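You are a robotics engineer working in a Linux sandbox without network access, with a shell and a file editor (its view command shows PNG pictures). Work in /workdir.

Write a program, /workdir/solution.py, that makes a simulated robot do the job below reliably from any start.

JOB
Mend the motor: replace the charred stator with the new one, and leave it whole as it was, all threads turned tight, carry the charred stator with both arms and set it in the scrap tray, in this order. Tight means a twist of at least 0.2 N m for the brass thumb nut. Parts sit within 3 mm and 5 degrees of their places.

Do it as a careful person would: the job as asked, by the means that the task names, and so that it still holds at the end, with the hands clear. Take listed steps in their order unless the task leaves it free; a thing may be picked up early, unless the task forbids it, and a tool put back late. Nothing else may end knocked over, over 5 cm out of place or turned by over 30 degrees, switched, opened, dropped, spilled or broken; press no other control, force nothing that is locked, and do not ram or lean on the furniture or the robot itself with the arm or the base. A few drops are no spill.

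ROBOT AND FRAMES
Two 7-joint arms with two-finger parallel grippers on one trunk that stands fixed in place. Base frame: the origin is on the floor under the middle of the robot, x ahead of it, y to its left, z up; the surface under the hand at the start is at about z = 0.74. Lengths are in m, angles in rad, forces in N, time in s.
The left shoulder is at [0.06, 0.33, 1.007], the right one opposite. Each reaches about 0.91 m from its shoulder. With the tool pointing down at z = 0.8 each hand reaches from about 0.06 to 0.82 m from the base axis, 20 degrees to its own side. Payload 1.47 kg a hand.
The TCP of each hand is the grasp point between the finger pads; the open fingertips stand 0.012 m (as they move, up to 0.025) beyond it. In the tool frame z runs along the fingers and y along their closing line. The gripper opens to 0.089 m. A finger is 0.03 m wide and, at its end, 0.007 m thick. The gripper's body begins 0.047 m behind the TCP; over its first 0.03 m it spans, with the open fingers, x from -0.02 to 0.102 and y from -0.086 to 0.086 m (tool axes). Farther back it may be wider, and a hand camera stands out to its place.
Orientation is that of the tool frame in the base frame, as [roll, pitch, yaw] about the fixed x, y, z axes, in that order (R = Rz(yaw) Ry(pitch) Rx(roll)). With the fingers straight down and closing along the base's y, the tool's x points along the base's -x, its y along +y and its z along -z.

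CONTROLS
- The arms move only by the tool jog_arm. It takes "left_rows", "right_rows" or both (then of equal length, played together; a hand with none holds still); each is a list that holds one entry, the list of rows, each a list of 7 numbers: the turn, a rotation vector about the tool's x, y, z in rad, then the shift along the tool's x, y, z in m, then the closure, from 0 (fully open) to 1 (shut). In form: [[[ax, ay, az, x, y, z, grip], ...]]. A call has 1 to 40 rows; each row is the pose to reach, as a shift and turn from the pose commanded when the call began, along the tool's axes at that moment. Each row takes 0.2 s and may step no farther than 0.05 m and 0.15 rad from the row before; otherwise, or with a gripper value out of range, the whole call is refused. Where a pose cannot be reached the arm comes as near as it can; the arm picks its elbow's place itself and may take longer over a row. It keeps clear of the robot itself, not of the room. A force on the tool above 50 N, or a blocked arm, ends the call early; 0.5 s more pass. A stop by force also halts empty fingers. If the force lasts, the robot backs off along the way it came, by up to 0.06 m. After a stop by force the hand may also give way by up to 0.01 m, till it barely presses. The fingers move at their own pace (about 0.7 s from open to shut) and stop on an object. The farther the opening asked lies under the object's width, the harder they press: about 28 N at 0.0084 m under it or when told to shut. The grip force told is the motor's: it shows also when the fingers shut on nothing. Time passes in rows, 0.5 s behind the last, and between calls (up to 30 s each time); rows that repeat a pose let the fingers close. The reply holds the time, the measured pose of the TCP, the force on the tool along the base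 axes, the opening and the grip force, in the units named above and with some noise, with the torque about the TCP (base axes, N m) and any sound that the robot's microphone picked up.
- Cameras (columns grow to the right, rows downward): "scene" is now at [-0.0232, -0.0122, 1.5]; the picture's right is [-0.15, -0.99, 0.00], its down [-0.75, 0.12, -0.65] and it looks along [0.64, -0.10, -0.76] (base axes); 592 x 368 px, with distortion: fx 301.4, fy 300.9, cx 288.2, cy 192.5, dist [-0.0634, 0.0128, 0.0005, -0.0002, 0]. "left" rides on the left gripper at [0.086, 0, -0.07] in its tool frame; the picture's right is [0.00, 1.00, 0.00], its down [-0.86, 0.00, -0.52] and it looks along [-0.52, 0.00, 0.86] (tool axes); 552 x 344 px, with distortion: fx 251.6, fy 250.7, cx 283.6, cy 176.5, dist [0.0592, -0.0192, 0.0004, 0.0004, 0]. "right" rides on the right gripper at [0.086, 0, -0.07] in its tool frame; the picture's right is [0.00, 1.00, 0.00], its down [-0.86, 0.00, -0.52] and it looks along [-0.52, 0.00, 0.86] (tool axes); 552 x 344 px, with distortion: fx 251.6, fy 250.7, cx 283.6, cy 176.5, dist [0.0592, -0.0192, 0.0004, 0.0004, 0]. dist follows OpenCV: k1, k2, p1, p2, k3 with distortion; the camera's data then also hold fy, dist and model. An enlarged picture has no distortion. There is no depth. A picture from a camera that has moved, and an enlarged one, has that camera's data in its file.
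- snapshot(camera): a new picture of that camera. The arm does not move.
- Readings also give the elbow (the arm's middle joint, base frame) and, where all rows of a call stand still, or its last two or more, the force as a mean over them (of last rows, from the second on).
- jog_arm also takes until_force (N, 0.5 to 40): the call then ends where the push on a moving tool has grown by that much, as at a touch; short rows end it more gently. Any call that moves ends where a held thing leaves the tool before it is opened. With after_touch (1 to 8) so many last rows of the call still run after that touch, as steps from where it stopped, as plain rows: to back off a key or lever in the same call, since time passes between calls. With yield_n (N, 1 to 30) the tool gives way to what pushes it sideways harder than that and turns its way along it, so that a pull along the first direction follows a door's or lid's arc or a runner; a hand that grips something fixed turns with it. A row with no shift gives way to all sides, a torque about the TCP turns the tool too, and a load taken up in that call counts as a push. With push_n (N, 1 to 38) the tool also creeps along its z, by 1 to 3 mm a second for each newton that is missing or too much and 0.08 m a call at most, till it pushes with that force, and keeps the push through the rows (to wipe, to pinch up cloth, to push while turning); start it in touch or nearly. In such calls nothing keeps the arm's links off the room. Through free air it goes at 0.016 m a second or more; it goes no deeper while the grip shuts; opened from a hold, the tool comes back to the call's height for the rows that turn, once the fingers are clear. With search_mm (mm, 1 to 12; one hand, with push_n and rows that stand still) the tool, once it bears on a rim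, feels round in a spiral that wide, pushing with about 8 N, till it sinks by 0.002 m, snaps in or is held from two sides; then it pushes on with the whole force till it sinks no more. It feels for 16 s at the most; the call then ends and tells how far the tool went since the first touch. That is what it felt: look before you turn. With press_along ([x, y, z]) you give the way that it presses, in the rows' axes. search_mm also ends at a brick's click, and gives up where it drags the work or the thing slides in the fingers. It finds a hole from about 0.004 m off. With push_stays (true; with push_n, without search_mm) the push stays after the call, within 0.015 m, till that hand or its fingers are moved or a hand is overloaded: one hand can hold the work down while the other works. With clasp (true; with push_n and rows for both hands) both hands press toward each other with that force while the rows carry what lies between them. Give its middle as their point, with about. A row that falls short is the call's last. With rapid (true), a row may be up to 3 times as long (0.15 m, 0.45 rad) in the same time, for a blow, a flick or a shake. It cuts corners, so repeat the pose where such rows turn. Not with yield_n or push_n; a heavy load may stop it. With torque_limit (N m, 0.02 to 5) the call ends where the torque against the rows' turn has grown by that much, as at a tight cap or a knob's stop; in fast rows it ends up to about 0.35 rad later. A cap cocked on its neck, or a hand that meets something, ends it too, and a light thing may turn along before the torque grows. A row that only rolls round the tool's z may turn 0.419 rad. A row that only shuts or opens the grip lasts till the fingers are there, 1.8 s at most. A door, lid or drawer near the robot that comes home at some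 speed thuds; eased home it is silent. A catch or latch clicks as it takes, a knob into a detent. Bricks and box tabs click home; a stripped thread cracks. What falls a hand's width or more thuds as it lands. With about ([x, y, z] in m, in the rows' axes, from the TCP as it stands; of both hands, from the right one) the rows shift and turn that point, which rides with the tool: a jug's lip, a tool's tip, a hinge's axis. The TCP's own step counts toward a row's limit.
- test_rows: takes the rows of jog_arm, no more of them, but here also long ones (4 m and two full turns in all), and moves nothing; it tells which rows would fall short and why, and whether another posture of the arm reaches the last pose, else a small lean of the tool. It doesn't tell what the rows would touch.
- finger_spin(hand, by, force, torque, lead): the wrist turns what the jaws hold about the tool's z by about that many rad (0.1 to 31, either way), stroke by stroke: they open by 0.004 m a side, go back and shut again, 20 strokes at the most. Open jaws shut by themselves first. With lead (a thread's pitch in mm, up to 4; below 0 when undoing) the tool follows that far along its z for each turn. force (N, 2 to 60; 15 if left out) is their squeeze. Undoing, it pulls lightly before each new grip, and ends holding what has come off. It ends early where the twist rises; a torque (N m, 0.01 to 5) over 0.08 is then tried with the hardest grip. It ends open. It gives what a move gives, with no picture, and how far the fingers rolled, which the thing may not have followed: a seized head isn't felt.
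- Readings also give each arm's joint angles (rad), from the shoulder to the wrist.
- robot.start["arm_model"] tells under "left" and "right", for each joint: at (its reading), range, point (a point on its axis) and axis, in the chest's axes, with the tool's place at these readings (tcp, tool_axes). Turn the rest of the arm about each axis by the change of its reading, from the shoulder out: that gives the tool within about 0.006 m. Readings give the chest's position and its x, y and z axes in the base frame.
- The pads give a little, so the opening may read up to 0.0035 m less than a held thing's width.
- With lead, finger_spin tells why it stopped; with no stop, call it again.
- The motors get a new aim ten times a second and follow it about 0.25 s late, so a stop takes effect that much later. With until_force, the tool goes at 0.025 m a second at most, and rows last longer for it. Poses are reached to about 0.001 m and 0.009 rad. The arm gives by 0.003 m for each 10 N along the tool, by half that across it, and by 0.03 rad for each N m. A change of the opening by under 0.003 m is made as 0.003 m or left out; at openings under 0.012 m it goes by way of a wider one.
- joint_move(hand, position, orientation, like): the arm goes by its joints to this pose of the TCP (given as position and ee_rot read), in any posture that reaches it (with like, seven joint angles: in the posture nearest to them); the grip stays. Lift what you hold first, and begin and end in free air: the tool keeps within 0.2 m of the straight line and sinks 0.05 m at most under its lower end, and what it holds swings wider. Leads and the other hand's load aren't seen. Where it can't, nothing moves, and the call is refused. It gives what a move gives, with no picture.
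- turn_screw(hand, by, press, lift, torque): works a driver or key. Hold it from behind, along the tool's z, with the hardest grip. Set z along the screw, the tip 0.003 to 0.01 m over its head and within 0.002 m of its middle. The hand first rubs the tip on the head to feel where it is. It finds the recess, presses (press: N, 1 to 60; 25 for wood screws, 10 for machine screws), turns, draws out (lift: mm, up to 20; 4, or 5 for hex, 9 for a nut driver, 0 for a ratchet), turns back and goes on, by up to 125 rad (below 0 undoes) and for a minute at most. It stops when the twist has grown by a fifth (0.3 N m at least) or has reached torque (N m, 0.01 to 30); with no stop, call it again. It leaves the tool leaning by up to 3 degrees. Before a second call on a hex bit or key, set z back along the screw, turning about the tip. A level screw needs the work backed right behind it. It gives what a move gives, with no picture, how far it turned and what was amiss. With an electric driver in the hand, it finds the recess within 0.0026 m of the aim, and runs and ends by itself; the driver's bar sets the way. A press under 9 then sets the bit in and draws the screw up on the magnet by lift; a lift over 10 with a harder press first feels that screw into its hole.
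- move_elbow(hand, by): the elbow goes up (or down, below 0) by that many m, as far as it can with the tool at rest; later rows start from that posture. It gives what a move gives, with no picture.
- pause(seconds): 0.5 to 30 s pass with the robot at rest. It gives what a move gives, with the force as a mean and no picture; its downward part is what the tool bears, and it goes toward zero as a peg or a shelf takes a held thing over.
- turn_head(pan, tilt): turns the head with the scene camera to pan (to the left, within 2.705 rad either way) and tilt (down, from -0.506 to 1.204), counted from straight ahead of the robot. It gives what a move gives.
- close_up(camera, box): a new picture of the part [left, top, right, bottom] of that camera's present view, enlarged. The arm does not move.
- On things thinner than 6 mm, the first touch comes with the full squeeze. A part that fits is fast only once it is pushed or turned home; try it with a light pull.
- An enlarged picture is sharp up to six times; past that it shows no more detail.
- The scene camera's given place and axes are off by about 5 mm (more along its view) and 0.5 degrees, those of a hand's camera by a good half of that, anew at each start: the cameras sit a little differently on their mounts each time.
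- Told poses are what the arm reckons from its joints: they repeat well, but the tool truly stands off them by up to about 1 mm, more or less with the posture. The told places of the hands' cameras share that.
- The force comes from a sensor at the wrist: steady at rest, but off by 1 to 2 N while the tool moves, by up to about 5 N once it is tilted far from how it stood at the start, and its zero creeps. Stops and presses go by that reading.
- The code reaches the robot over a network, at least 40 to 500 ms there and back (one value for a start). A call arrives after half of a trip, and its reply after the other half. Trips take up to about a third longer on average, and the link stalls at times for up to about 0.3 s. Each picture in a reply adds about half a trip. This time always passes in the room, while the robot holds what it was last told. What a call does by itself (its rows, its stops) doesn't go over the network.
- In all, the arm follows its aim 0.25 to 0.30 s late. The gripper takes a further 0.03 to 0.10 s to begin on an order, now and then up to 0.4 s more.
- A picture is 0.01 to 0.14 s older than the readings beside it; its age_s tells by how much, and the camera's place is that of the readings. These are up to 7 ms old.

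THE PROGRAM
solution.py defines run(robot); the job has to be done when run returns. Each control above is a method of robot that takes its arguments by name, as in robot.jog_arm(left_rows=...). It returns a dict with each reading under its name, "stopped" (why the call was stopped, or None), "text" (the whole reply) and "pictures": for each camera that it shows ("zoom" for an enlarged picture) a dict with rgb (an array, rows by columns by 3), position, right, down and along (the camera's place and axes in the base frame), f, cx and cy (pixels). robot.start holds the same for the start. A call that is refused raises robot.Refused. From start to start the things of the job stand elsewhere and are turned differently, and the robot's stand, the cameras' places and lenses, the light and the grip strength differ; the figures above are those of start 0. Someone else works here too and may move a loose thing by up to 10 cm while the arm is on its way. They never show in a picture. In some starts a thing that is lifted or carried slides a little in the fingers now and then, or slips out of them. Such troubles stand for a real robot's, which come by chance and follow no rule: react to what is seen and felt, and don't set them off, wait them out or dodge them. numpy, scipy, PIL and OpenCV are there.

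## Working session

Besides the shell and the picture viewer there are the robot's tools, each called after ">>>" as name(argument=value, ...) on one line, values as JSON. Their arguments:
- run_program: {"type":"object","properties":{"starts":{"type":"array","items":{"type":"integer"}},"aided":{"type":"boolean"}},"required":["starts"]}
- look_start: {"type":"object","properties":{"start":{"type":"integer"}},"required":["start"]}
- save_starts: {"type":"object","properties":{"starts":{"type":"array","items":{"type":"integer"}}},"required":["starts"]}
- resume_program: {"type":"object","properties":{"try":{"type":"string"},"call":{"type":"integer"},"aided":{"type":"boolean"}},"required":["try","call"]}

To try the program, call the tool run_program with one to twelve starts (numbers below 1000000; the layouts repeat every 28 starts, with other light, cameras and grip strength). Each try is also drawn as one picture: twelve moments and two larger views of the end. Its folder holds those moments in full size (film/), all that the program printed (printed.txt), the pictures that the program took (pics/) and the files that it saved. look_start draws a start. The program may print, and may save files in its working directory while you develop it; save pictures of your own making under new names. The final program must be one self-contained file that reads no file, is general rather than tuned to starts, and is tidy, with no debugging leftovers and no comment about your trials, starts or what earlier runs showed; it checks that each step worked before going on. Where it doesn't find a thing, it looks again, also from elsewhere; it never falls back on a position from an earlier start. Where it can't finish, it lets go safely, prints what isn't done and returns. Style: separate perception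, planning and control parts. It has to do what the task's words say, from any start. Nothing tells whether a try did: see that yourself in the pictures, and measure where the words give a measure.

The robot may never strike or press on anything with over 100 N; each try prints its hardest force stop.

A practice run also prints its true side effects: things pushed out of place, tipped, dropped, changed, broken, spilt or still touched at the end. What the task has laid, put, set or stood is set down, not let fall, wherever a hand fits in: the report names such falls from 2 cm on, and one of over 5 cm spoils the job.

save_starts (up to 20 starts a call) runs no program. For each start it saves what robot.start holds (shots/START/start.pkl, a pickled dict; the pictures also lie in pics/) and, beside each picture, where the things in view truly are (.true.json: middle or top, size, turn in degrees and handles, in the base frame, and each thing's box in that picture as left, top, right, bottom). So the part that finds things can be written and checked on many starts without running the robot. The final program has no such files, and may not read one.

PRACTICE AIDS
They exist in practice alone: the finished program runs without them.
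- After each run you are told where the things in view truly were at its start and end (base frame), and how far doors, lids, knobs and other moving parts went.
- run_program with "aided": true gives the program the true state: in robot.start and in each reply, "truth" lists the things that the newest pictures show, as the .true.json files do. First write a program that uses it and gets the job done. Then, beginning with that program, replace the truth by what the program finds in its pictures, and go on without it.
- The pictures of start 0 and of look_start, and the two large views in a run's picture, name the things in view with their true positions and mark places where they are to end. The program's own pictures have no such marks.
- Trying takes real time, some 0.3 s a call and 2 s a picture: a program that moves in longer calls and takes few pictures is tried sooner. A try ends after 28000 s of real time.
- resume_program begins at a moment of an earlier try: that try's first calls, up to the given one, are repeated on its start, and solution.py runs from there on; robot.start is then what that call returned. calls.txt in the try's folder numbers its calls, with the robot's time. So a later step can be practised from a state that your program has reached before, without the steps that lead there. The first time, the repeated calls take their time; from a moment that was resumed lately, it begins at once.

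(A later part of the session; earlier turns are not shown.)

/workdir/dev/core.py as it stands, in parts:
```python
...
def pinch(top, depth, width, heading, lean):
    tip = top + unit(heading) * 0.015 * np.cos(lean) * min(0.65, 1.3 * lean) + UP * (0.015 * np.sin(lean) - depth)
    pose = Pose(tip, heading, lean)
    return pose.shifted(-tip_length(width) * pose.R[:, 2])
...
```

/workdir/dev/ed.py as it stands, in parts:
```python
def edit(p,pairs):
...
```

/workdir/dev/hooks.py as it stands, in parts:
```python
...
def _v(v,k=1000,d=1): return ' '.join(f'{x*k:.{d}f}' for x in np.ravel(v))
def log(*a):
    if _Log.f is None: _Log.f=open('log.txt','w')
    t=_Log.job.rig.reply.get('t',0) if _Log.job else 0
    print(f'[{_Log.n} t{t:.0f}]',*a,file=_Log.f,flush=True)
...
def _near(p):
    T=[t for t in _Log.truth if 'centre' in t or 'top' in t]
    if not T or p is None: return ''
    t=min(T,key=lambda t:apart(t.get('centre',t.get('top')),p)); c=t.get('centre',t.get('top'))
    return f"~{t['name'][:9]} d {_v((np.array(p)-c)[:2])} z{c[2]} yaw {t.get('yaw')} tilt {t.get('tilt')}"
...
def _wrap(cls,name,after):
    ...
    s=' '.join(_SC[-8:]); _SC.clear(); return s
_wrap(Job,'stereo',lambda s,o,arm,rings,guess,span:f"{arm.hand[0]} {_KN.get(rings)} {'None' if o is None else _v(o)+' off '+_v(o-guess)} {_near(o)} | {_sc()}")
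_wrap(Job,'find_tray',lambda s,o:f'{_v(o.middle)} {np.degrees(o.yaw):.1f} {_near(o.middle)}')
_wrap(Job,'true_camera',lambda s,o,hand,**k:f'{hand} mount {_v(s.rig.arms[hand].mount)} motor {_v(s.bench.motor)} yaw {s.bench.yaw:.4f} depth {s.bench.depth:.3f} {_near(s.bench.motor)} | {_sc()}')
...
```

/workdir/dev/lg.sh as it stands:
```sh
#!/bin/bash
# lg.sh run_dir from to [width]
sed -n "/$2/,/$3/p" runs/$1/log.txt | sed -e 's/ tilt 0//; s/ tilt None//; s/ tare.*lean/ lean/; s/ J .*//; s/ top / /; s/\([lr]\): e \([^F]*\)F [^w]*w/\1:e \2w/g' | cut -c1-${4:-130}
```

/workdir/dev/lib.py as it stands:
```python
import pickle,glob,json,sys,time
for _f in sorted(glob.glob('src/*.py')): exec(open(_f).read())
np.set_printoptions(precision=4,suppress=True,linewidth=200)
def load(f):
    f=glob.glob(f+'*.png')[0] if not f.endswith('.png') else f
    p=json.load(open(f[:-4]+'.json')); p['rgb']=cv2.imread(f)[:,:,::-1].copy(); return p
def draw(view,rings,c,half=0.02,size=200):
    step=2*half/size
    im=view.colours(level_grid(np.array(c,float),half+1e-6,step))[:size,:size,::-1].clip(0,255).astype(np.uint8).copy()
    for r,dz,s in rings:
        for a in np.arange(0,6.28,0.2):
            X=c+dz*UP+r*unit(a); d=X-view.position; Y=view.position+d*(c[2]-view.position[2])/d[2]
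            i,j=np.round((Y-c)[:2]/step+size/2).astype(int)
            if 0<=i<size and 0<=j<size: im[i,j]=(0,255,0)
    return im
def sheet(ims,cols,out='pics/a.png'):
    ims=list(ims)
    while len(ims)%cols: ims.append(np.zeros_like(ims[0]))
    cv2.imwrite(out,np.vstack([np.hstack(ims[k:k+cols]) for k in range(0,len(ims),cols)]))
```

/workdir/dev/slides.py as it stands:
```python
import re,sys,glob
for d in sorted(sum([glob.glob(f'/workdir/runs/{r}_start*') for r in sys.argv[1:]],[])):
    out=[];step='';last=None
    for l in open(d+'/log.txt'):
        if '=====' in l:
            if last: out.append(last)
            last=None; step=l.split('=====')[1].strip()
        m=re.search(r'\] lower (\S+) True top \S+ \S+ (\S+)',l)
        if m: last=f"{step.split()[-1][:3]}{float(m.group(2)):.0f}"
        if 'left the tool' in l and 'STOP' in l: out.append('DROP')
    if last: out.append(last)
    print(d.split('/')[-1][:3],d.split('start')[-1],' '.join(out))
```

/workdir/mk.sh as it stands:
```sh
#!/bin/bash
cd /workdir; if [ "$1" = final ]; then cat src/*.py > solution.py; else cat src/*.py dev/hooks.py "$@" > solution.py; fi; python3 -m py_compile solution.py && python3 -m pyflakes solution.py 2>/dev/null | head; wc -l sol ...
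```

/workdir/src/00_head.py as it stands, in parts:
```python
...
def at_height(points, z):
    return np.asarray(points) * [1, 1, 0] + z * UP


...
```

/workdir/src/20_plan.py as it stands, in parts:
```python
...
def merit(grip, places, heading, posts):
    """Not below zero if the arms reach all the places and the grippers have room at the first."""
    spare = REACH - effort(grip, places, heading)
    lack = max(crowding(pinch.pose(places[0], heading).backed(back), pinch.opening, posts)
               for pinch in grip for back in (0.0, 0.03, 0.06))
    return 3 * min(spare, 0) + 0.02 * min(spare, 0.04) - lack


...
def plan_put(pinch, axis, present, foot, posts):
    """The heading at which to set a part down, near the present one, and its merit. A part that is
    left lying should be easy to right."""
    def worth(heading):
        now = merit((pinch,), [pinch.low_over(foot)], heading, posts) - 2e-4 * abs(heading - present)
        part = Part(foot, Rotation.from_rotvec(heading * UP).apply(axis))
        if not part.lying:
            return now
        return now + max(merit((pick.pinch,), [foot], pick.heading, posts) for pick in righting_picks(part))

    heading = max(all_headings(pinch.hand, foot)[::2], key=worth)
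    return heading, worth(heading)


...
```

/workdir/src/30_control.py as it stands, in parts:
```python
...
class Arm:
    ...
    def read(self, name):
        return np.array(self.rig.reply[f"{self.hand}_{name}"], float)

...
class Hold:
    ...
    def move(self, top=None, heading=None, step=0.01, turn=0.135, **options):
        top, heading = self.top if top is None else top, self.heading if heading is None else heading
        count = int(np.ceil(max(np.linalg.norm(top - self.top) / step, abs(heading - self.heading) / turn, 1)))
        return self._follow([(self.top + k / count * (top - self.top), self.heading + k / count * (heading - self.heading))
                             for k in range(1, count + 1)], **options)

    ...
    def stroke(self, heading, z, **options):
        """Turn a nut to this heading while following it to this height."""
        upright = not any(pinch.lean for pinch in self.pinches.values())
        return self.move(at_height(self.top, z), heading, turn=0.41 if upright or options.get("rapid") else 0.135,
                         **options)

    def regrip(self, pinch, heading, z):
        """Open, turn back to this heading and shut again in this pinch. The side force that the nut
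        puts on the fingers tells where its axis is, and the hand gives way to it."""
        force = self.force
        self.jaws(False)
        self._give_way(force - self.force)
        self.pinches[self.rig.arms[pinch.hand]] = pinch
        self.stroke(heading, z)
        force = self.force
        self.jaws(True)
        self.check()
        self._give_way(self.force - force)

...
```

```bash
cd /workdir && cat dev/ed.py && cat dev/g3.py && cat dev/rep.sh && cat dev/t_pick.py | head -70
```

```text
def edit(p,pairs):
    s=open(p).read()
    for a,b in pairs:
        if isinstance(a,tuple):
            assert s.count(a[0])==1,(p,s.count(a[0]),a[0]); i=s.index(a[0]); j=s.index(a[1],i); s=s[:i]+b+s[j:]
        else:
            assert s.count(a)==1,(p,s.count(a),a); s=s.replace(a,b)
    open(p,'w').write(s)
# topple a parked nut (dev only), then let stand_nut right it; also drag the block
def ONLY(job,S):
    def topple():
        b=job.bench; pinch=plan_strokes(triad(b.motor,b.yaw,NUT_Z)[1])[0]; rng=np.random.default_rng(int(b.motor[0]*1e6))
        for k in range(3):
            top=b.parked[1]; arm=job.rig.use(pinch.hand)
            if k==1:   # set it on its head by way of a hand-over in reverse
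                h=job.take_parked(1,pinch); t=-SIDE[pinch.hand]*np.pi/2; face=np.array([.45,0,1.])
                h.carry(face,t,(replace(pinch,lean=np.pi/2,depth=.015),))
                o=Hold(job.rig,(replace(STEM_PINCH,hand=other_hand(pinch.hand),lean=np.pi/2,depth=.015),),face+.004*unit(t),-t); o.take(); job.release(); job.hold=o; job.rig.withdraw(pinch.hand)
                job.park(replace(STEM_PINCH,hand=o.hand),NUT_HEIGHT,pinch)
                b.parked[1]=b.parked[1]+.05*unit(rng.uniform(0,6.28))
            else:
                a=rng.uniform(-1.9,1.9); h=bearing(pinch.hand,top)+wrap(a-bearing(pinch.hand,top),np.pi)
                s=Pose(at_height(top-.035*unit(a),.763+.025),h); arm.travel(s,0.0); job.rig.play({arm:arm.line(s.shifted(.022*unit(a)),.004)})
            log('TOPPLED',k); job.attempt(lambda:job.stand_nut(1,pinch)); log('RIGHTED',_v(b.parked[1]),_near(b.parked[1]))
    return [S[0],S[1],S[3],('topple',topple)]
_fl=find_lying_nut
def find_lying_nut(*a):
    o=_fl(*a); log('lying',None if o is None else f'{_v(o.middle)} {np.degrees(direction(0*UP,o.axis)):.0f} {_near(o.middle)}'); return o
#!/bin/bash
# rep.sh RUN [pattern]: the odd events of each start, in short
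for d in /workdir/runs/$1_start*; do echo "--- ${d##*_}: twists $(grep -E '\] twist' $d/log.txt | awk '{printf "%s ",$4}')"
grep -E "${2:-JUMP|RAISED|STOP|SOUND|SHORT|Traceback}" $d/log.txt | sed -e 's/ top .*//' | cut -c1-120 | head -${3:-8}; done
exec(open('dev/lib.py').read())
L=pickle.load(open('dev/layouts.pkl','rb')); ims=[]; rng=np.random.default_rng(1)
class J: pinch_for=Job.pinch_for
stats=[]
for s,l in L.items():
    t0=time.time()
    m=np.r_[l['m'][:2],SHAFT_Z]; n=np.r_[l['n'][:2],0.874]; tr=Tray(np.r_[l['t'][:2],TABLE_Z],wrap(np.radians(l['t'][2]),np.pi/2))
    b=Bench(m,n,tr,0.195); j=J(); j.bench=b
    legs,P=b.plan_tray(); b.tray=tr.slid(legs); b.kept['charred']=P
    S=b.plan_stage(); b.kept['new']=S
    for k in (0,1,2,'bearing'):
        if k=='bearing': b.off.add('cover')
        b.off.add(k); p=j.pinch_for(k); b.parked[k]=b.plan_park(p,UP,bearing(p.hand,m),p)[0]+height_of(k)*UP
    S2=b.plan_stage()
    b.stators={'charred':P}; b.off-={'cover','bearing'}
    hs=[b.is_handy(t,j.pinch_for(k)) for k,t in b.parked.items()]; park=dict(b.parked); del b.parked['bearing']
    res=[]
    for t in range(4):   # a fallen nut 2
        b.parked.pop(2,None)
        while True:
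            f=at_height(park[2]+rng.uniform(-.09,.09,3),TABLE_Z)
            if b.on_table(f)>.012 and apart(f,m)>.098+.015 and apart(f,P)>.092 and all(apart(f,q)>.03 for q in b.parked.values()): break
        part=Part(f,-UP if t==0 else unit(rng.uniform(0,6.28))); seq=''
        for it in range(4):
            pk=plan_pick(2,part,b.posts(),[]); mt=merit((pk.pinch,),[part.foot],pk.heading,b.posts())
            spot,h=b.plan_park(pk.after,pk.axis,pk.heading,j.pinch_for(2))
            mp=merit((pk.after,),[pk.after.low_over(spot)],h,b.posts())
            seq+=('A' if pk.pinch.lean>.9 else 'B' if pk.pinch.lean<0 else 'c')+(f'!{mt*1e3:.0f}' if mt<-.002 else '')+(f'?{mp*1e3:.0f}' if mp<-.002 else '')
            part=Part(spot,Rotation.from_rotvec(h*UP).apply(pk.axis))
            if part.upright: break
        res.append(seq)
    print(s,''.join('ny'[int(h)] for h in hs),'%.0f'%(1e3*apart(S,S2)),' '.join(res),'%.0fs'%(time.time()-t0))
    im=np.full((130,330,3),255,np.uint8); px=lambda p:(int(180-(p[1]-m[1])*330),int(55-(p[0]-m[0])*330))
    cv2.line(im,(0,px([m[0]-0.195,0])[1]),(330,px([m[0]-0.195,0])[1]),(0,0,0))
    for c,r,col in [(m,0.098,(0,0,150)),(n,0.076,(150,150,150)),(S2,0.076,(0,150,0)),(P,0.076,(0,0,0))]+[(v,0.0175 if k=='bearing' else 0.012,(0,150,200)) for k,v in park.items()]: cv2.circle(im,px(c),int(r*330),col)
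    cv2.polylines(im,[np.array([px(b.tray.middle+np.array(q)@b.tray.axes*0.11) for q in ((1,1),(1,-1),(-1,-1),(-1,1))])],True,(200,0,0))
    cv2.putText(im,str(s),(300,20),0,0.5,(0,0,0)); ims.append(im)
sheet(ims,4)
```

```bash
cd /workdir && python3 - <<'E'
exec(open('dev/ed.py').read())
edit('src/20_plan.py',[("        if not part.lying:\n            return now\n","        if part.upright:\n            return now\n"),
("""A part that is
    left lying should be easy to right.\"\"\"""","""A nut that is
    not left upright should be easy to right.\"\"\"""")])
edit('dev/hooks.py',[("lambda s,o,arm,rings,guess,span:","lambda s,o,arm,rings,guess,span,*a:"),
("_wrap(Job,'find_tray'","""_wrap(Job,'find_part',lambda s,o,hand,name:f'{name} foot {_v(o.foot)} axis {_v(o.axis,1,2)} {_near(o.foot)}')
_wrap(Hold,'gauge',lambda s,o,z:'depth '+_v([p.depth for p in s.pinches.values()]))
_pp=plan_pick
def plan_pick(name,part,posts,failed):
    o=_pp(name,part,posts,failed); log('PICK',name,o.pinch.hand,f'lean {o.pinch.lean:.2f}->{o.after.lean:.2f} ahead {o.pinch.ahead*1e3:.1f} h {o.heading:.2f} merit {merit((o.pinch,),[part.foot],o.heading,posts)*1e3:.1f}'); return o
_wrap(Job,'find_tray'""")])
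E
./mk.sh && timeout 500 python3 dev/t_pick.py 2>&1 | head -4
```

```text
2035 solution.py
0 yyyy 0 AB cB B cA 4s
1 yyyy 0 cAB cA cA cA 4s
2 yyyy 0 cAB cB B c!-23A 8s
3 yyyy 5 AB B A A 2s
```

>>> run_program(starts=[8,10,12,2,14,4,9,13], aided=true)

```text
start 8: the program ran to its end; ended at 499 s after 224 calls; force stops 0; side effects: none; picture: runs/031_start8/film.png
truly, at the start (base frame, m): new stator middle [0.604, -0.247, 0.814], turned -104.0 degrees; maroon top cover middle [0.655, -0.03, 0.811], turned -90.0 degrees; brass thumb nut middle [0.743, -0.03, 0.811], turned -90.0 degrees; brass thumb nut middle [0.611, 0.046, 0.811], turned -90.0 degrees; brass thumb nut middle [0.611, -0.106, 0.811], turned -90.0 degrees; charred stator middle [0.655, -0.03, 0.805], turned -90.0 degrees; scrap top [0.68, 0.403, 0.744], turned -91.0 degrees; round stator block middle [0.604, -0.247, 0.755], turned -104.0 degrees; maroon motor housing middle [0.655, -0.03, 0.775], turned -90.0 degrees; scrap tray middle [0.68, 0.403, 0.757], turned -91.0 degrees
truly, at the end (base frame, m): new stator middle [0.604, -0.247, 0.814], turned -104.0 degrees; maroon top cover middle [0.655, -0.03, 0.811], turned -91.0 degrees; brass thumb nut middle [0.546, -0.11, 0.754], turned -11.0 degrees; brass thumb nut middle [0.612, 0.046, 0.816], turned 28.0 degrees; brass thumb nut middle [0.61, -0.106, 0.811], turned -91.0 degrees; charred stator middle [0.655, -0.03, 0.805], turned -91.0 degrees; scrap top [0.678, 0.282, 0.744], turned -91.0 degrees
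Could not take off nut 2: row 1 steps farther than a row can; nothing moved.
Not done: take off nut 2, take off nut 3, take off the cover, take off the bearing, take out the charred stator, fit the new stator, fit the bearing, fit the cover, fit and tighten nut 1, fit and tighten nut 2, fit and tighten nut 3, set the charred stator in the tray, put things back.

start 10: the program ran to its end; ended at 433 s after 221 calls; force stops 0; side effects: none; picture: runs/031_start10/film.png
truly, at the start (base frame, m): new stator middle [0.707, -0.435, 0.814], turned -106.0 degrees; maroon top cover middle [0.705, -0.18, 0.811], turned -90.0 degrees; brass thumb nut middle [0.793, -0.18, 0.811], turned -90.0 degrees; brass thumb nut middle [0.661, -0.104, 0.811], turned -90.0 degrees; brass thumb nut middle [0.661, -0.256, 0.811], turned -90.0 degrees; charred stator middle [0.705, -0.18, 0.805], turned -90.0 degrees; scrap top [0.792, 0.249, 0.744], turned -63.0 degrees; maroon motor housing middle [0.705, -0.18, 0.775], turned -90.0 degrees
truly, at the end (base frame, m): new stator middle [0.707, -0.435, 0.814], turned -106.0 degrees; maroon top cover middle [0.705, -0.18, 0.811], turned -90.0 degrees; brass thumb nut middle [0.595, -0.098, 0.754], turned -17.0 degrees; brass thumb nut middle [0.662, -0.104, 0.816], turned 37.0 degrees; brass thumb nut middle [0.661, -0.256, 0.811], turned -90.0 degrees; charred stator middle [0.705, -0.18, 0.805], turned -90.0 degrees; scrap top [0.703, 0.204, 0.744], turned -63.0 degrees; drying oven timer dial middle [0.572, 0.609, 1.066], turned to 0.0 degrees (shut 0.0, open 270.0)
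truly, parts that move: drying oven timer dial turns from 0 (shut) to 270 (open) degrees: 0 at the start, 0 to 0 on the way, 0 at the end
Could not take off nut 2: row 1 steps farther than a row can; nothing moved.
Not done: take off nut 2, take off nut 3, take off the cover, take off the bearing, take out the charred stator, fit the new stator, fit the bearing, fit the cover, fit and tighten nut 1, fit and tighten nut 2, fit and tighten nut 3, set the charred stator in the tray, put things back.

start 12: the program ran to its end; ended at 451 s after 220 calls; force stops 0; side effects: none; picture: runs/031_start12/film.png
truly, at the start (base frame, m): new stator middle [0.548, -0.226, 0.814], turned -65.0 degrees; maroon top cover middle [0.605, 0.02, 0.811], turned -90.0 degrees; brass thumb nut middle [0.692, 0.02, 0.811], turned -90.0 degrees; brass thumb nut middle [0.561, 0.096, 0.811], turned -90.0 degrees; brass thumb nut middle [0.561, -0.056, 0.811], turned -90.0 degrees; charred stator middle [0.605, 0.02, 0.805], turned -90.0 degrees; scrap top [0.611, 0.408, 0.744], turned -117.0 degrees; round stator block middle [0.548, -0.226, 0.755], turned -65.0 degrees; maroon motor housing middle [0.605, 0.02, 0.775], turned -90.0 degrees; scrap tray middle [0.611, 0.408, 0.757], turned -117.0 degrees
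truly, at the end (base frame, m): new stator middle [0.548, -0.226, 0.814], turned -65.0 degrees; maroon top cover middle [0.605, 0.02, 0.811], turned -90.0 degrees; brass thumb nut middle [0.494, -0.06, 0.754], turned -177.0 degrees; brass thumb nut middle [0.561, 0.096, 0.816], turned 31.0 degrees; brass thumb nut middle [0.561, -0.056, 0.811], turned -90.0 degrees; charred stator middle [0.605, 0.02, 0.805], turned -90.0 degrees; scrap top [0.593, 0.372, 0.744], turned -117.0 degrees; scrap tray middle [0.593, 0.372, 0.757], turned -117.0 degrees
Could not take off nut 2: row 1 steps farther than a row can; nothing moved.
Not done: take off nut 2, take off nut 3, take off the cover, take off the bearing, take out the charred stator, fit the new stator, fit the bearing, fit the cover, fit and tighten nut 1, fit and tighten nut 2, fit and tighten nut 3, set the charred stator in the tray, put things back.

start 2: the program ran to its end; ended at 399 s after 208 calls; force stops 0; side effects: none; picture: runs/031_start2/film.png
truly, at the start (base frame, m): new stator middle [0.577, -0.348, 0.814], turned -60.0 degrees; maroon top cover middle [0.655, -0.13, 0.811], turned -90.0 degrees; brass thumb nut middle [0.743, -0.13, 0.811], turned -90.0 degrees; brass thumb nut middle [0.611, -0.054, 0.811], turned -90.0 degrees; brass thumb nut middle [0.611, -0.206, 0.811], turned -90.0 degrees; charred stator middle [0.655, -0.13, 0.805], turned -90.0 degrees; scrap top [0.738, 0.144, 0.744], turned -95.0 degrees; round stator block middle [0.577, -0.348, 0.755], turned -60.0 degrees; maroon motor housing middle [0.655, -0.13, 0.775], turned -90.0 degrees
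truly, at the end (base frame, m): new stator middle [0.577, -0.348, 0.814], turned -60.0 degrees; maroon top cover middle [0.655, -0.13, 0.811], turned -90.0 degrees; brass thumb nut middle [0.546, -0.209, 0.754], turned -4.0 degrees; brass thumb nut middle [0.611, -0.054, 0.816], turned 33.0 degrees; brass thumb nut middle [0.611, -0.206, 0.811], turned -90.0 degrees; charred stator middle [0.655, -0.13, 0.805], turned -90.0 degrees; scrap top [0.738, 0.144, 0.744], turned -95.0 degrees; round stator block middle [0.577, -0.348, 0.755], turned -60.0 degrees
Could not take off nut 2: row 1 steps farther than a row can; nothing moved.
Not done: take off nut 2, take off nut 3, take off the cover, take off the bearing, take out the charred stator, fit the new stator, fit the bearing, fit the cover, fit and tighten nut 1, fit and tighten nut 2, fit and tighten nut 3, set the charred stator in the tray, put things back.

start 14: the program ran to its end; ended at 510 s after 233 calls; force stops 0; side effects: none; picture: runs/031_start14/film.png
truly, at the start (base frame, m): new stator middle [0.653, -0.239, 0.814], turned -89.0 degrees; maroon top cover middle [0.655, -0.03, 0.811], turned -90.0 degrees; brass thumb nut middle [0.743, -0.03, 0.811], turned -90.0 degrees; brass thumb nut middle [0.611, 0.046, 0.811], turned -90.0 degrees; brass thumb nut middle [0.611, -0.106, 0.811], turned -90.0 degrees; charred stator middle [0.655, -0.03, 0.805], turned -90.0 degrees; scrap top [0.732, 0.294, 0.744], turned -94.0 degrees; round stator block middle [0.653, -0.239, 0.755], turned -89.0 degrees; maroon motor housing middle [0.655, -0.03, 0.775], turned -90.0 degrees
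truly, at the end (base frame, m): new stator middle [0.653, -0.239, 0.814], turned -89.0 degrees; maroon top cover middle [0.655, -0.03, 0.811], turned -90.0 degrees; brass thumb nut middle [0.545, -0.11, 0.754], turned -39.0 degrees; brass thumb nut middle [0.612, 0.046, 0.816], turned 33.0 degrees; brass thumb nut middle [0.611, -0.105, 0.811], turned -90.0 degrees; charred stator middle [0.655, -0.03, 0.805], turned -90.0 degrees; scrap top [0.661, 0.299, 0.744], turned -95.0 degrees
Could not take off nut 2: row 1 steps farther than a row can; nothing moved.
Not done: take off nut 2, take off nut 3, take off the cover, take off the bearing, take out the charred stator, fit the new stator, fit the bearing, fit the cover, fit and tighten nut 1, fit and tighten nut 2, fit and tighten nut 3, set the charred stator in the tray, put things back.

start 4: the program ran to its end; ended at 418 s after 221 calls; force stops 0; side effects: none; picture: runs/031_start4/film.png
truly, at the start (base frame, m): new stator middle [0.643, -0.343, 0.814], turned -117.0 degrees; maroon top cover middle [0.655, -0.08, 0.811], turned -90.0 degrees; brass thumb nut middle [0.743, -0.08, 0.811], turned -90.0 degrees; brass thumb nut middle [0.611, -0.004, 0.811], turned -90.0 degrees; brass thumb nut middle [0.611, -0.156, 0.811], turned -90.0 degrees; charred stator middle [0.655, -0.08, 0.805], turned -90.0 degrees; scrap top [0.706, 0.334, 0.744], turned -80.0 degrees; round stator block middle [0.643, -0.343, 0.755], turned -117.0 degrees; maroon motor housing middle [0.655, -0.08, 0.775], turned -90.0 degrees; scrap tray middle [0.706, 0.334, 0.757], turned -80.0 degrees
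truly, at the end (base frame, m): new stator middle [0.643, -0.343, 0.814], turned -117.0 degrees; maroon top cover middle [0.655, -0.08, 0.811], turned -90.0 degrees; brass thumb nut middle [0.545, -0.159, 0.754], turned 1.0 degrees; brass thumb nut middle [0.611, -0.004, 0.816], turned 34.0 degrees; brass thumb nut middle [0.611, -0.156, 0.811], turned -90.0 degrees; charred stator middle [0.655, -0.08, 0.805], turned -90.0 degrees; scrap top [0.638, 0.322, 0.744], turned -80.0 degrees
Could not take off nut 2: row 1 steps farther than a row can; nothing moved.
Not done: take off nut 2, take off nut 3, take off the cover, take off the bearing, take out the charred stator, fit the new stator, fit the bearing, fit the cover, fit and tighten nut 1, fit and tighten nut 2, fit and tighten nut 3, set the charred stator in the tray, put things back.

start 9: the program ran to its end; ended at 467 s after 210 calls; force stops 0; side effects: none; picture: runs/031_start9/film.png
truly, at the start (base frame, m): new stator middle [0.68, -0.38, 0.814], turned -75.0 degrees; maroon top cover middle [0.705, -0.13, 0.811], turned -90.0 degrees; brass thumb nut middle [0.793, -0.13, 0.811], turned -90.0 degrees; brass thumb nut middle [0.661, -0.054, 0.811], turned -90.0 degrees; brass thumb nut middle [0.661, -0.206, 0.811], turned -90.0 degrees; charred stator middle [0.705, -0.13, 0.805], turned -90.0 degrees; scrap top [0.685, 0.182, 0.744], turned -74.0 degrees
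truly, at the end (base frame, m): new stator middle [0.68, -0.38, 0.814], turned -75.0 degrees; maroon top cover middle [0.705, -0.13, 0.811], turned -91.0 degrees; brass thumb nut middle [0.59, -0.205, 0.754], turned -17.0 degrees; brass thumb nut middle [0.662, -0.054, 0.816], turned 34.0 degrees; brass thumb nut middle [0.66, -0.206, 0.811], turned -90.0 degrees; charred stator middle [0.705, -0.13, 0.805], turned -91.0 degrees; scrap top [0.685, 0.182, 0.744], turned -74.0 degrees; drying oven timer dial middle [0.572, 0.659, 1.066], turned to 0.0 degrees (shut 0.0, open 270.0)
truly, parts that move: drying oven timer dial turns from 0 (shut) to 270 (open) degrees: 0 at the start, 0 to 0 on the way, 0 at the end
Could not take off nut 2: row 1 steps farther than a row can; nothing moved.
Not done: take off nut 2, take off nut 3, take off the cover, take off the bearing, take out the charred stator, fit the new stator, fit the bearing, fit the cover, fit and tighten nut 1, fit and tighten nut 2, fit and tighten nut 3, set the charred stator in the tray, put things back.

start 13: the program ran to its end; ended at 455 s after 208 calls; force stops 0; side effects: none; picture: runs/031_start13/film.png
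truly, at the start (base frame, m): new stator middle [0.618, -0.384, 0.814], turned -85.0 degrees; maroon top cover middle [0.655, -0.13, 0.811], turned -90.0 degrees; brass thumb nut middle [0.743, -0.13, 0.811], turned -90.0 degrees; brass thumb nut middle [0.611, -0.054, 0.811], turned -90.0 degrees; brass thumb nut middle [0.611, -0.206, 0.811], turned -90.0 degrees; charred stator middle [0.655, -0.13, 0.805], turned -90.0 degrees; scrap top [0.713, 0.22, 0.744], turned -80.0 degrees; round stator block middle [0.618, -0.384, 0.755], turned -85.0 degrees; maroon motor housing middle [0.655, -0.13, 0.775], turned -90.0 degrees; round stator block middle [0.615, -0.56, 0.755], turned -76.0 degrees
truly, at the end (base frame, m): new stator middle [0.618, -0.384, 0.814], turned -85.0 degrees; maroon top cover middle [0.655, -0.13, 0.811], turned -90.0 degrees; brass thumb nut middle [0.545, -0.21, 0.754], turned -3.0 degrees; brass thumb nut middle [0.612, -0.054, 0.816], turned 29.0 degrees; brass thumb nut middle [0.611, -0.206, 0.811], turned -90.0 degrees; charred stator middle [0.655, -0.13, 0.805], turned -90.0 degrees; scrap top [0.713, 0.22, 0.744], turned -80.0 degrees; round stator block middle [0.618, -0.384, 0.755], turned -85.0 degrees
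Could not take off nut 2: row 1 steps farther than a row can; nothing moved.
Not done: take off nut 2, take off nut 3, take off the cover, take off the bearing, take out the charred stator, fit the new stator, fit the bearing, fit the cover, fit and tighten nut 1, fit and tighten nut 2, fit and tighten nut 3, set the charred stator in the tray, put things back.
```

```bash
cd /workdir && python3 - <<'E'
exec(open('dev/ed.py').read())
edit('src/30_control.py',[("""        self.pinches[self.rig.arms[pinch.hand]] = pinch
        self.stroke(heading, z)
""","""        if pinch not in self.pinches.values() or abs(z - self.top[2]) > 0.001:
            self.pinches[self.rig.arms[pinch.hand]] = pinch
            self.move(at_height(self.top, z))
        self.stroke(heading, z)
""")])
E
./mk.sh; grep -E "=====|PICK|gauge|find_part|lower|carry" runs/031_start8/log.txt | cut -c1-200 | head -20
```

```text
2037 solution.py
[0 t0] ===== find the things
[58 t103] ===== make room
[70 t131] ===== take off nut 1
[172 t384] carry  top 544.6 -109.5 799.5 h 1.03 F -0.6 0.2 -0.3 r: e 0.4 -0.2 -0.1 F -0.7 0.4 -0.5 w 24.0 g 28
[173 t386] lower 776.5 False top 544.6 -109.5 776.5 h 1.03 F -0.7 0.0 -0.3 r: e 1.1 0.2 -0.5 F -0.8 0.2 -0.5 w 24.0 g 28
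[174 t389] lower 752.5 True top 544.6 -109.5 769.4 h 1.03 F -0.7 0.2 0.3 r: e 0.8 0.4 0.0 F -0.8 0.4 0.2 w 24.0 g 28
[180 t398] find_part 0 foot 544.0 -111.2 740.0 axis 0.00 0.00 1.00 ~brass thu d -2.0 -1.2 z0.754 yaw -11.0 tilt 0
[180 t398] ===== take off nut 2
```

>>> run_program(starts=[4,8], aided=true)

```text
start 4: the program ran to its end; ended at 1907 s after 1124 calls; force stops 0; side effects: none; picture: runs/032_start4/film.png
truly, at the start (base frame, m): new stator middle [0.643, -0.343, 0.814], turned -117.0 degrees; maroon top cover middle [0.655, -0.08, 0.811], turned -90.0 degrees; brass thumb nut middle [0.743, -0.08, 0.811], turned -90.0 degrees; brass thumb nut middle [0.611, -0.004, 0.811], turned -90.0 degrees; brass thumb nut middle [0.611, -0.156, 0.811], turned -90.0 degrees; charred stator middle [0.655, -0.08, 0.805], turned -90.0 degrees; scrap top [0.706, 0.334, 0.744], turned -80.0 degrees; round stator block middle [0.643, -0.343, 0.755], turned -117.0 degrees; maroon motor housing middle [0.655, -0.08, 0.775], turned -90.0 degrees; scrap tray middle [0.706, 0.334, 0.757], turned -80.0 degrees
truly, at the end (base frame, m): new stator middle [0.653, -0.081, 0.805], turned -146.0 degrees; maroon top cover middle [0.653, -0.08, 0.811], turned -91.0 degrees; brass thumb nut middle [0.74, -0.083, 0.811], turned -48.0 degrees; brass thumb nut middle [0.611, -0.003, 0.811], turned 165.0 degrees; brass thumb nut middle [0.607, -0.155, 0.811], turned 167.0 degrees; charred stator middle [0.706, 0.312, 0.804], turned -116.0 degrees; scrap top [0.702, 0.332, 0.744], turned -80.0 degrees
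The motor is mended and the charred stator is in the scrap tray.

start 8: the program ran to its end; ended at 2040 s after 1012 calls; force stops 0; side effects: none; picture: runs/032_start8/film.png
truly, at the start (base frame, m): new stator middle [0.604, -0.247, 0.814], turned -104.0 degrees; maroon top cover middle [0.655, -0.03, 0.811], turned -90.0 degrees; brass thumb nut middle [0.743, -0.03, 0.811], turned -90.0 degrees; brass thumb nut middle [0.611, 0.046, 0.811], turned -90.0 degrees; brass thumb nut middle [0.611, -0.106, 0.811], turned -90.0 degrees; charred stator middle [0.655, -0.03, 0.805], turned -90.0 degrees; scrap top [0.68, 0.403, 0.744], turned -91.0 degrees; round stator block middle [0.604, -0.247, 0.755], turned -104.0 degrees; maroon motor housing middle [0.655, -0.03, 0.775], turned -90.0 degrees; scrap tray middle [0.68, 0.403, 0.757], turned -91.0 degrees
truly, at the end (base frame, m): new stator middle [0.651, -0.031, 0.805], turned -115.0 degrees; maroon top cover middle [0.652, -0.031, 0.811], turned -91.0 degrees; brass thumb nut middle [0.738, -0.033, 0.811], turned -117.0 degrees; brass thumb nut middle [0.609, 0.047, 0.811], turned 117.0 degrees; brass thumb nut middle [0.605, -0.105, 0.811], turned -142.0 degrees; charred stator middle [0.676, 0.372, 0.804], turned -122.0 degrees; scrap top [0.68, 0.396, 0.744], turned -92.0 degrees; round stator block middle [0.604, -0.247, 0.755], turned -104.0 degrees
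The motor is mended and the charred stator is in the scrap tray.
```

```bash
cd /workdir; dev/rep.sh 032 "JUMP|RAISED|STOP|SOUND|SHORT|Traceback|PICK|gauge" 12; python3 dev/slides.py 032 | cut -c1-220; tail -22 runs/032_start4/log.txt | cut -c1-170
```

```text
--- start4: twists 0.395 0.39 0.38 
[177 t328] JUMP jog_arm brass thumb nut 611 -156 811 -> 545 -159 786 tilt 0
[232 t429] JUMP jog_arm brass thumb nut 611 -4 811 -> 544 1 785 tilt 0
[285 t530] JUMP jog_arm brass thumb nut 610 -156 814 -> 580 -194 803 tilt 1
[286 t538] JUMP jog_arm brass thumb nut 580 -194 803 -> 580 -195 785 tilt 1
[313 t584] JUMP jog_arm maroon
[338 t629] JUMP jog_arm
[380 t696] JUMP jog_arm charred stator 655 -80 878 -> 500 104 879 tilt 1
[427 t757] JUMP jog_arm new stator 642 -343 814 -> 631 -309 814 tilt 0
[427 t757] JUMP jog_arm round stator blo 643 -343 755 -> 632 -313 755 tilt 0
[450 t799] JUMP jog_arm new stator 634 -311 878 -> 654 -80 878 tilt 1
[503 t861] JUMP jog_arm brass thumb nut 580 -195 754 -> 589 -258 754 tilt 180
[636 t1031] JUMP jog_arm brass thumb nut 742 -80 833 -> 741 -80 842 tilt 0
--- start8: twists 0.276 0.33 0.305 
[65 t115] JUMP jog_arm scrap tray 680 403 757 -> 678 283 757 tilt 0
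[177 t378] JUMP jog_arm brass thumb nut 611 -106 811 -> 544 -109 785 tilt 0
[232 t502] JUMP jog_arm brass thumb nut 544 -109 785 -> 520 -50 804 tilt 1
[233 t511] JUMP jog_arm brass thumb nut 520 -50 804 -> 519 -50 780 tilt 1
[287 t632] JUMP jog_arm brass thumb nut 544 -109 785 -> 539 -155 786 tilt 0
[313 t687] JUMP jog_arm maroon
[338 t740] JUMP jog_arm
[388 t851] JUMP jog_arm charred stator 653 -31 878 -> 499 96 878 tilt 0
[441 t944] JUMP jog_arm new stator 603 -247 878 -> 650 -30 878 tilt 0
[596 t1198] JUMP jog_arm brass thumb nut 742 -32 833 -> 739 -32 844 tilt 0
[600 t1210] gauge depth 19.5
[764 t1561] JUMP jog_arm brass thumb nut 612 46 833 -> 609 47 843 tilt 0
032 4 1767 2769 3769 cov779 bea751 sta858 sta865 bea811 cov829 1832 2831 3831 tra862 bac771
032 8 1769 2774 3769 cov780 bea752 sta860 sta864 bea810 cov829 1830 2831 3831 tra873
[1044 t1770] joint_move r 0.7 -0.0 -0.7 2.0 -0.0 1.2 0.0 at 530 -330 1000 dt 3.7
[1054 t1789] take top 499.0 105.6 860.0 h 1.57 F 0.7 0.3 0.2 l: e 0.8 0.2 0.0 F 0.0 -0.1 0.2 w 14.8 g 28 r: e -0.2 -0.2 0.6 F 0.1 -0.3 0.9 w 14.8 g 28 tare -0.5 -0.7 0.9 
[1056 t1792] weigh 16.85 top 499.0 105.6 872.0 h 1.57 F 0.3 -0.0 -16.9 l: e 0.2 -0.2 -2.7 F -0.8 1.0 -8.5 w 14.8 g 28 r: e -0.4 -0.7 -1.9 F 0.7 -1.8 -7.5 w 14.8 g 28
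[1057 t1794] lift  top 499.0 105.6 913.0 h 1.57 F -0.5 0.1 -16.9 l: e 0.4 -0.1 -0.7 F -0.4 0.0 -11.9 w 14.8 g 27 r: e -0.4 -0.7 -0.1 F -0.6 -0.6 -4.1 w 14.8 g 28
[1058 t1794] JUMP jog_arm charred stator 500 105 855 -> 641 301 851 tilt 0
[1059 t1801] weigh 16.36 top 641.4 302.2 913.0 h 1.13 F 0.2 0.1 -16.4 l: e 0.6 0.5 -1.2 F -2.0 -0.8 -10.5 w 14.8 g 28 r: e -0.1 -0.2 0.1 F 1.7 0.1 -5.0 w 14.8 g 28
[1059 t1801] carry  top 641.4 302.2 913.0 h 1.13 F 0.2 0.1 -16.4 l: e 0.6 0.5 -1.2 F -2.0 -0.8 -10.5 w 14.8 g 28 r: e -0.1 -0.2 0.1 F 1.7 0.1 -5.0 w 14.8 g 28
[1069 t1810] lower 876.0 False top 641.4 302.2 876.0 h 1.13 F -0.2 0.2 -16.5 l: e 0.2 0.0 0.0 F -0.5 0.6 -10.9 w 14.8 g 28 r: e -0.2 -0.4 0.7 F -0.2 -1.1 -4.7 w 14.8 g 28
[1078 t1818] lower 852.0 True top 641.4 302.2 862.5 h 1.13 F -0.7 0.0 -11.0 l: e 0.2 0.1 1.9 F -3.3 1.3 -6.6 w 14.8 g 28 r: e -0.5 -0.2 2.8 F 2.1 -2.0 -3.5 w 14.8 g 28
[1083 t1834] find_tray 636.3 322.7 740.0 10.3 ~scrap d -0.7 0.7 z0.744 yaw -80.0 tilt None
[1087 t1838] stereo l SHAFT_END 640.5 302.1 865.4 off -0.9 -0.2 1.4 ~charred s d -0.5 0.1 z0.804 yaw -116.0 tilt 0 | sha0.93 sha0.95
[1087 t1838] ===== put things back
[1094 t1851] take top 529.5 303.3 775.0 h 1.75 F 0.9 -0.0 -0.0 l: e 0.3 0.2 0.3 F 0.3 -0.3 -0.2 w 2.9 g 25 tare -0.6 -0.3 -0.2 lean 0.00 J -0.3 0.3 0.4 2.2 -0.2 0.6 2.0
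[1095 t1851] JUMP jog_arm charred stator 641 302 804 -> 706 312 804 tilt 0
[1101 t1865] find_tray 701.1 332.4 740.0 10.0 ~scrap d -0.9 0.4 z0.744 yaw -80.0 tilt None
[1104 t1873] move_elbow r 1.5 -0.1 -1.4 2.0 -0.2 1.2 0.1 at 530 -331 999 dt 1.5
[1105 t1873] joint_move r 0.3 -0.0 -0.3 2.0 -0.0 1.2 0.0 at 530 -330 1000 dt 3.9
[1109 t1881] stereo r BLOCK 631.9 -312.0 768.8 off -1.1 -2.2 -1.2 ~round sta d -0.1 1.0 z0.755 yaw -118.0 tilt 0 | blo0.66 blo0.69
[1114 t1890] lower 778.0 False top 631.9 -312.0 778.0 h 0.03 F -0.1 -0.5 0.6 r: e 0.3 0.7 0.1 F -0.1 -0.5 0.6 w 44.5 g 0
[1115 t1892] lower 762.0 True top 631.9 -312.0 771.1 h 0.03 F -0.3 -0.7 1.0 r: e 0.8 0.7 -0.0 F -0.3 -0.7 1.0 w 44.5 g 0
[1123 t1904] stereo r BLOCK 643.4 -341.4 768.6 off 0.4 1.2 -1.4 ~round sta d 0.4 0.6 z0.755 yaw -118.0 tilt 0 | blo0.67 blo0.69
[1124 t1907] END
```

View /workdir/runs/032_start4/film.png

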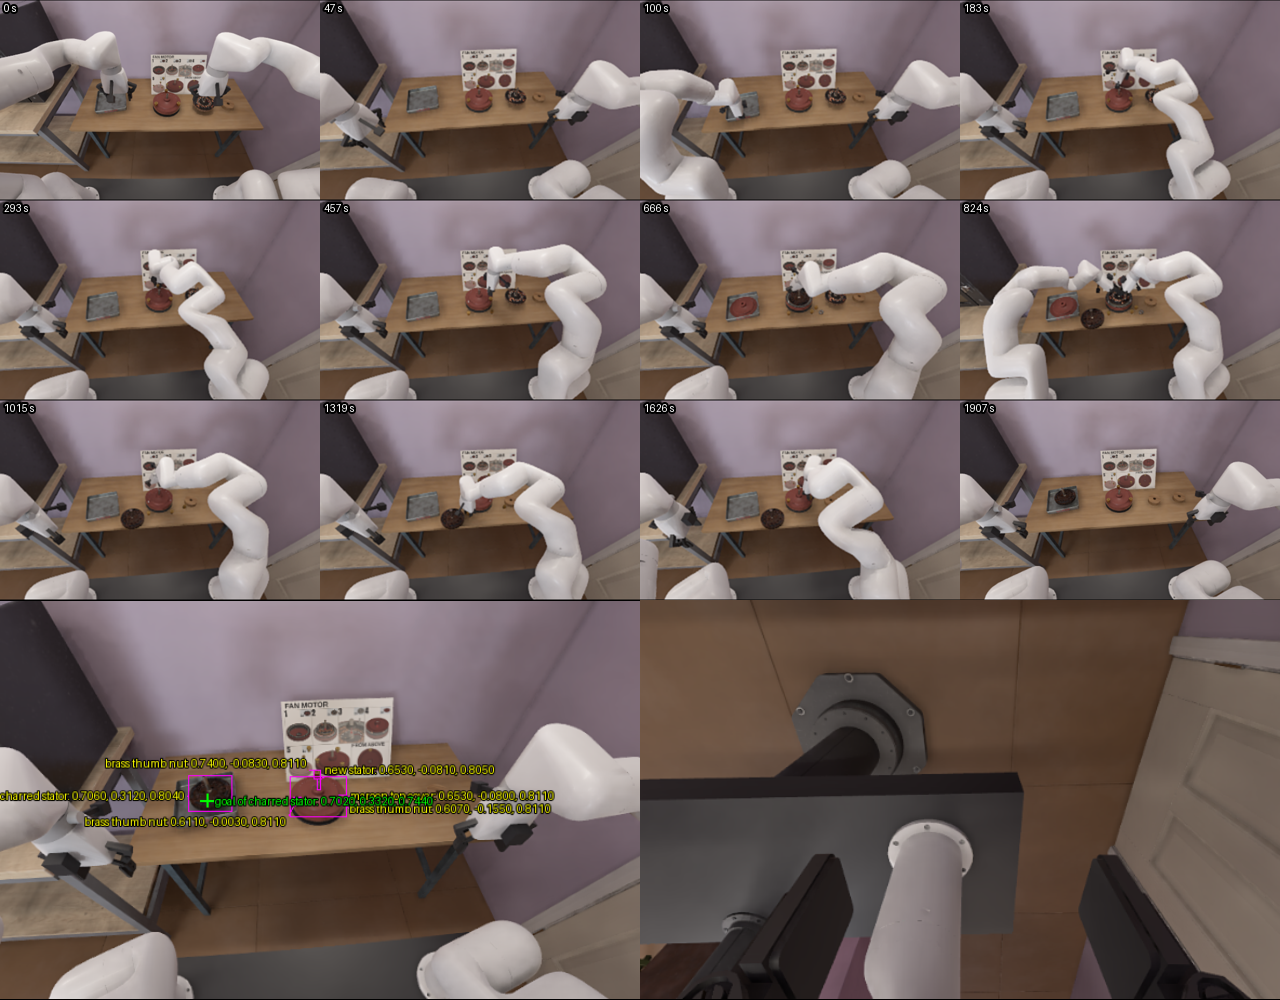

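```bash
cd /workdir && for r in 027 030 031 032; do for d in runs/${r}_start*; do f=$(ls -tr $d/pics | head -1); echo -n "$(stat -c %y $d/pics/$f | cut -c12-16)-$(stat -c %y $d/log.txt | cut -c12-16) "; done; echo; done; nproc; uptime; grep -E "PICK|find_part|RAISED|gauge|=====" runs/032_start4/log.txt | sed -n 17,60p | cut -c1-150
```

```text
00:00-16:40 00:00-16:47 00:00-16:28 00:00-16:43 00:00-16:44 00:00-16:48 00:00-16:46 00:00-16:50 
00:00-17:33 00:00-17:59 00:00-17:35 00:00-18:00 00:00-17:57 00:00-17:52 00:00-17:55 00:00-17:33 00:00-17:38 00:00-17:59 
00:00-18:42 00:00-18:43 00:00-18:43 00:00-18:44 00:00-18:41 00:00-18:41 00:00-18:44 00:00-18:43 
00:00-19:36 00:00-19:39 
2
 19:41:52 up  7:16,  0 users,  load average: 0.07, 0.02, 0.00
[409 t727] ===== fit the new stator
[489 t838] ===== fit the bearing
[498 t855] find_part bearing foot 545.0 -224.1 740.0 axis 0.00 0.00 1.00 ~top ball  d -0.0 0.9 z0.745 yaw -101.0 tilt 0
[520 t889] ===== fit the cover
[617 t1002] ===== fit and tighten nut 1
[627 t1020] find_part 0 foot 545.3 -158.1 740.0 axis 0.00 0.00 1.00 ~brass thu d 0.3 0.9 z0.754 yaw -2.0 tilt 0
[640 t1041] gauge depth 19.5
[771 t1302] ===== fit and tighten nut 2
[779 t1310] find_part 1 foot 544.4 1.7 740.0 axis 0.00 0.00 1.00 ~brass thu d -0.6 0.7 z0.754 yaw -48.0 tilt 0
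[789 t1333] gauge depth 19.5
[868 t1452] ===== fit and tighten nut 3
[882 t1467] find_part 2 foot 589.0 -256.4 740.0 axis -0.00 -0.00 -1.00 ~brass thu d -0.0 1.6 z0.754 yaw -66.0 tilt 180
[882 t1467] PICK 2 left lean 0.95->-0.45 ahead 9.7 h -0.69 merit 0.8
[917 t1548] find_part 2 foot 506.3 -142.0 740.0 axis 0.03 -1.00 0.00 ~brass thu d -0.7 0.0 z0.751 yaw -44.0 tilt 70
[917 t1548] PICK 2 right lean 0.95->-0.45 ahead 1.7 h 1.60 merit 0.8
[941 t1604] find_part 2 foot 573.2 -187.7 740.0 axis 0.00 0.00 1.00 ~brass thu d -0.8 0.3 z0.754 yaw 94.0 tilt 0
[953 t1629] gauge depth 19.5
[1032 t1746] ===== set the charred stator in the tray
[1087 t1838] ===== put things back
```

```bash
cd /workdir && grep -E "PICK|RAISED|gauge|SOUND|STOP" runs/032_start8/log.txt | cut -c1-150; dev/lg.sh 032_start8 "take off nut 2" "take off nut 3" 170 | tail -8;  dev/lg.sh 032_start8 "set the charred" "put things" 200 | tail -8; cat runs/032_start8/printed.txt
```

```text
[600 t1210] gauge depth 19.5
[768 t1573] gauge depth 19.5
[871 t1765] gauge depth 19.5
[232 t502] JUMP jog_arm brass thumb nut 544 -109 785 -> 520 -50 804 tilt 1
[233 t511] JUMP jog_arm brass thumb nut 520 -50 804 -> 519 -50 780 tilt 1
[233 t512] carry  519.4 -49.6 799.5 h -2.49 F 0.2 0.2 -0.8 l:e 0.2 0.1 0.0 w 24.8 g 28
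[234 t514] lower 776.5 False 519.4 -49.6 776.5 h -2.49 F 0.1 0.0 -0.9 l:e 0.6 -0.5 -0.2 w 24.8 g 28
[235 t516] lower 752.5 True 519.4 -49.6 774.0 h -2.49 F 0.2 0.0 -0.2 l:e 1.0 -0.9 -0.1 w 24.8 g 28
[241 t528] stereo l NUT 518.5 -49.8 767.7 off -0.9 -0.3 -0.3 ~brass thu d -1.5 0.2 z0.754 yaw 48.0 | nut0.87 upt0.45 nut0.84 upt0.43
[241 t528] find_part 1 foot 518.5 -49.8 740.0 axis 0.00 0.00 1.00 ~brass thu d -1.5 0.2 z0.754 yaw 48.0
[241 t528] ===== take off nut 3
[974 t1963] JUMP jog_arm charred stator 500 97 830 -> 676 260 840 tilt 1
[975 t1970] weigh 13.16 676.8 263.2 913.0 h 1.13 F 0.1 -0.3 -13.2 l:e 1.6 3.4 1.4 w 14.8 g 28 r:e -1.1 -2.6 -10.2 w 14.8 g 28
[975 t1970] carry  676.8 263.2 913.0 h 1.13 F 0.1 -0.3 -13.2 l:e 1.6 3.4 1.4 w 14.8 g 28 r:e -1.1 -2.6 -10.2 w 14.8 g 28
[985 t1981] lower 876.0 False 676.8 263.2 876.0 h 1.13 F 0.1 -0.5 -12.4 l:e 2.0 3.7 1.9 w 14.8 g 28 r:e -1.1 -2.3 -9.5 w 14.8 g 27
[987 t1983] lower 852.0 True 676.8 263.2 873.0 h 1.13 F -2.3 0.1 -9.4 l:e 2.1 3.6 4.9 w 14.8 g 28 r:e -0.9 -2.5 -6.6 w 14.8 g 28
[992 t1999] find_tray 677.1 283.4 740.0 -1.2 ~scrap d -0.9 0.4 z0.744 yaw -91.0
[996 t2004] stereo l SHAFT_END 674.0 259.2 863.9 off -2.8 -4.0 -0.1 ~charred s d -1.0 0.2 z0.804 yaw -122.0 | sha0.82 sha0.88
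[996 t2004] ===== put things back
The motor is mended and the charred stator is in the scrap tray.
```

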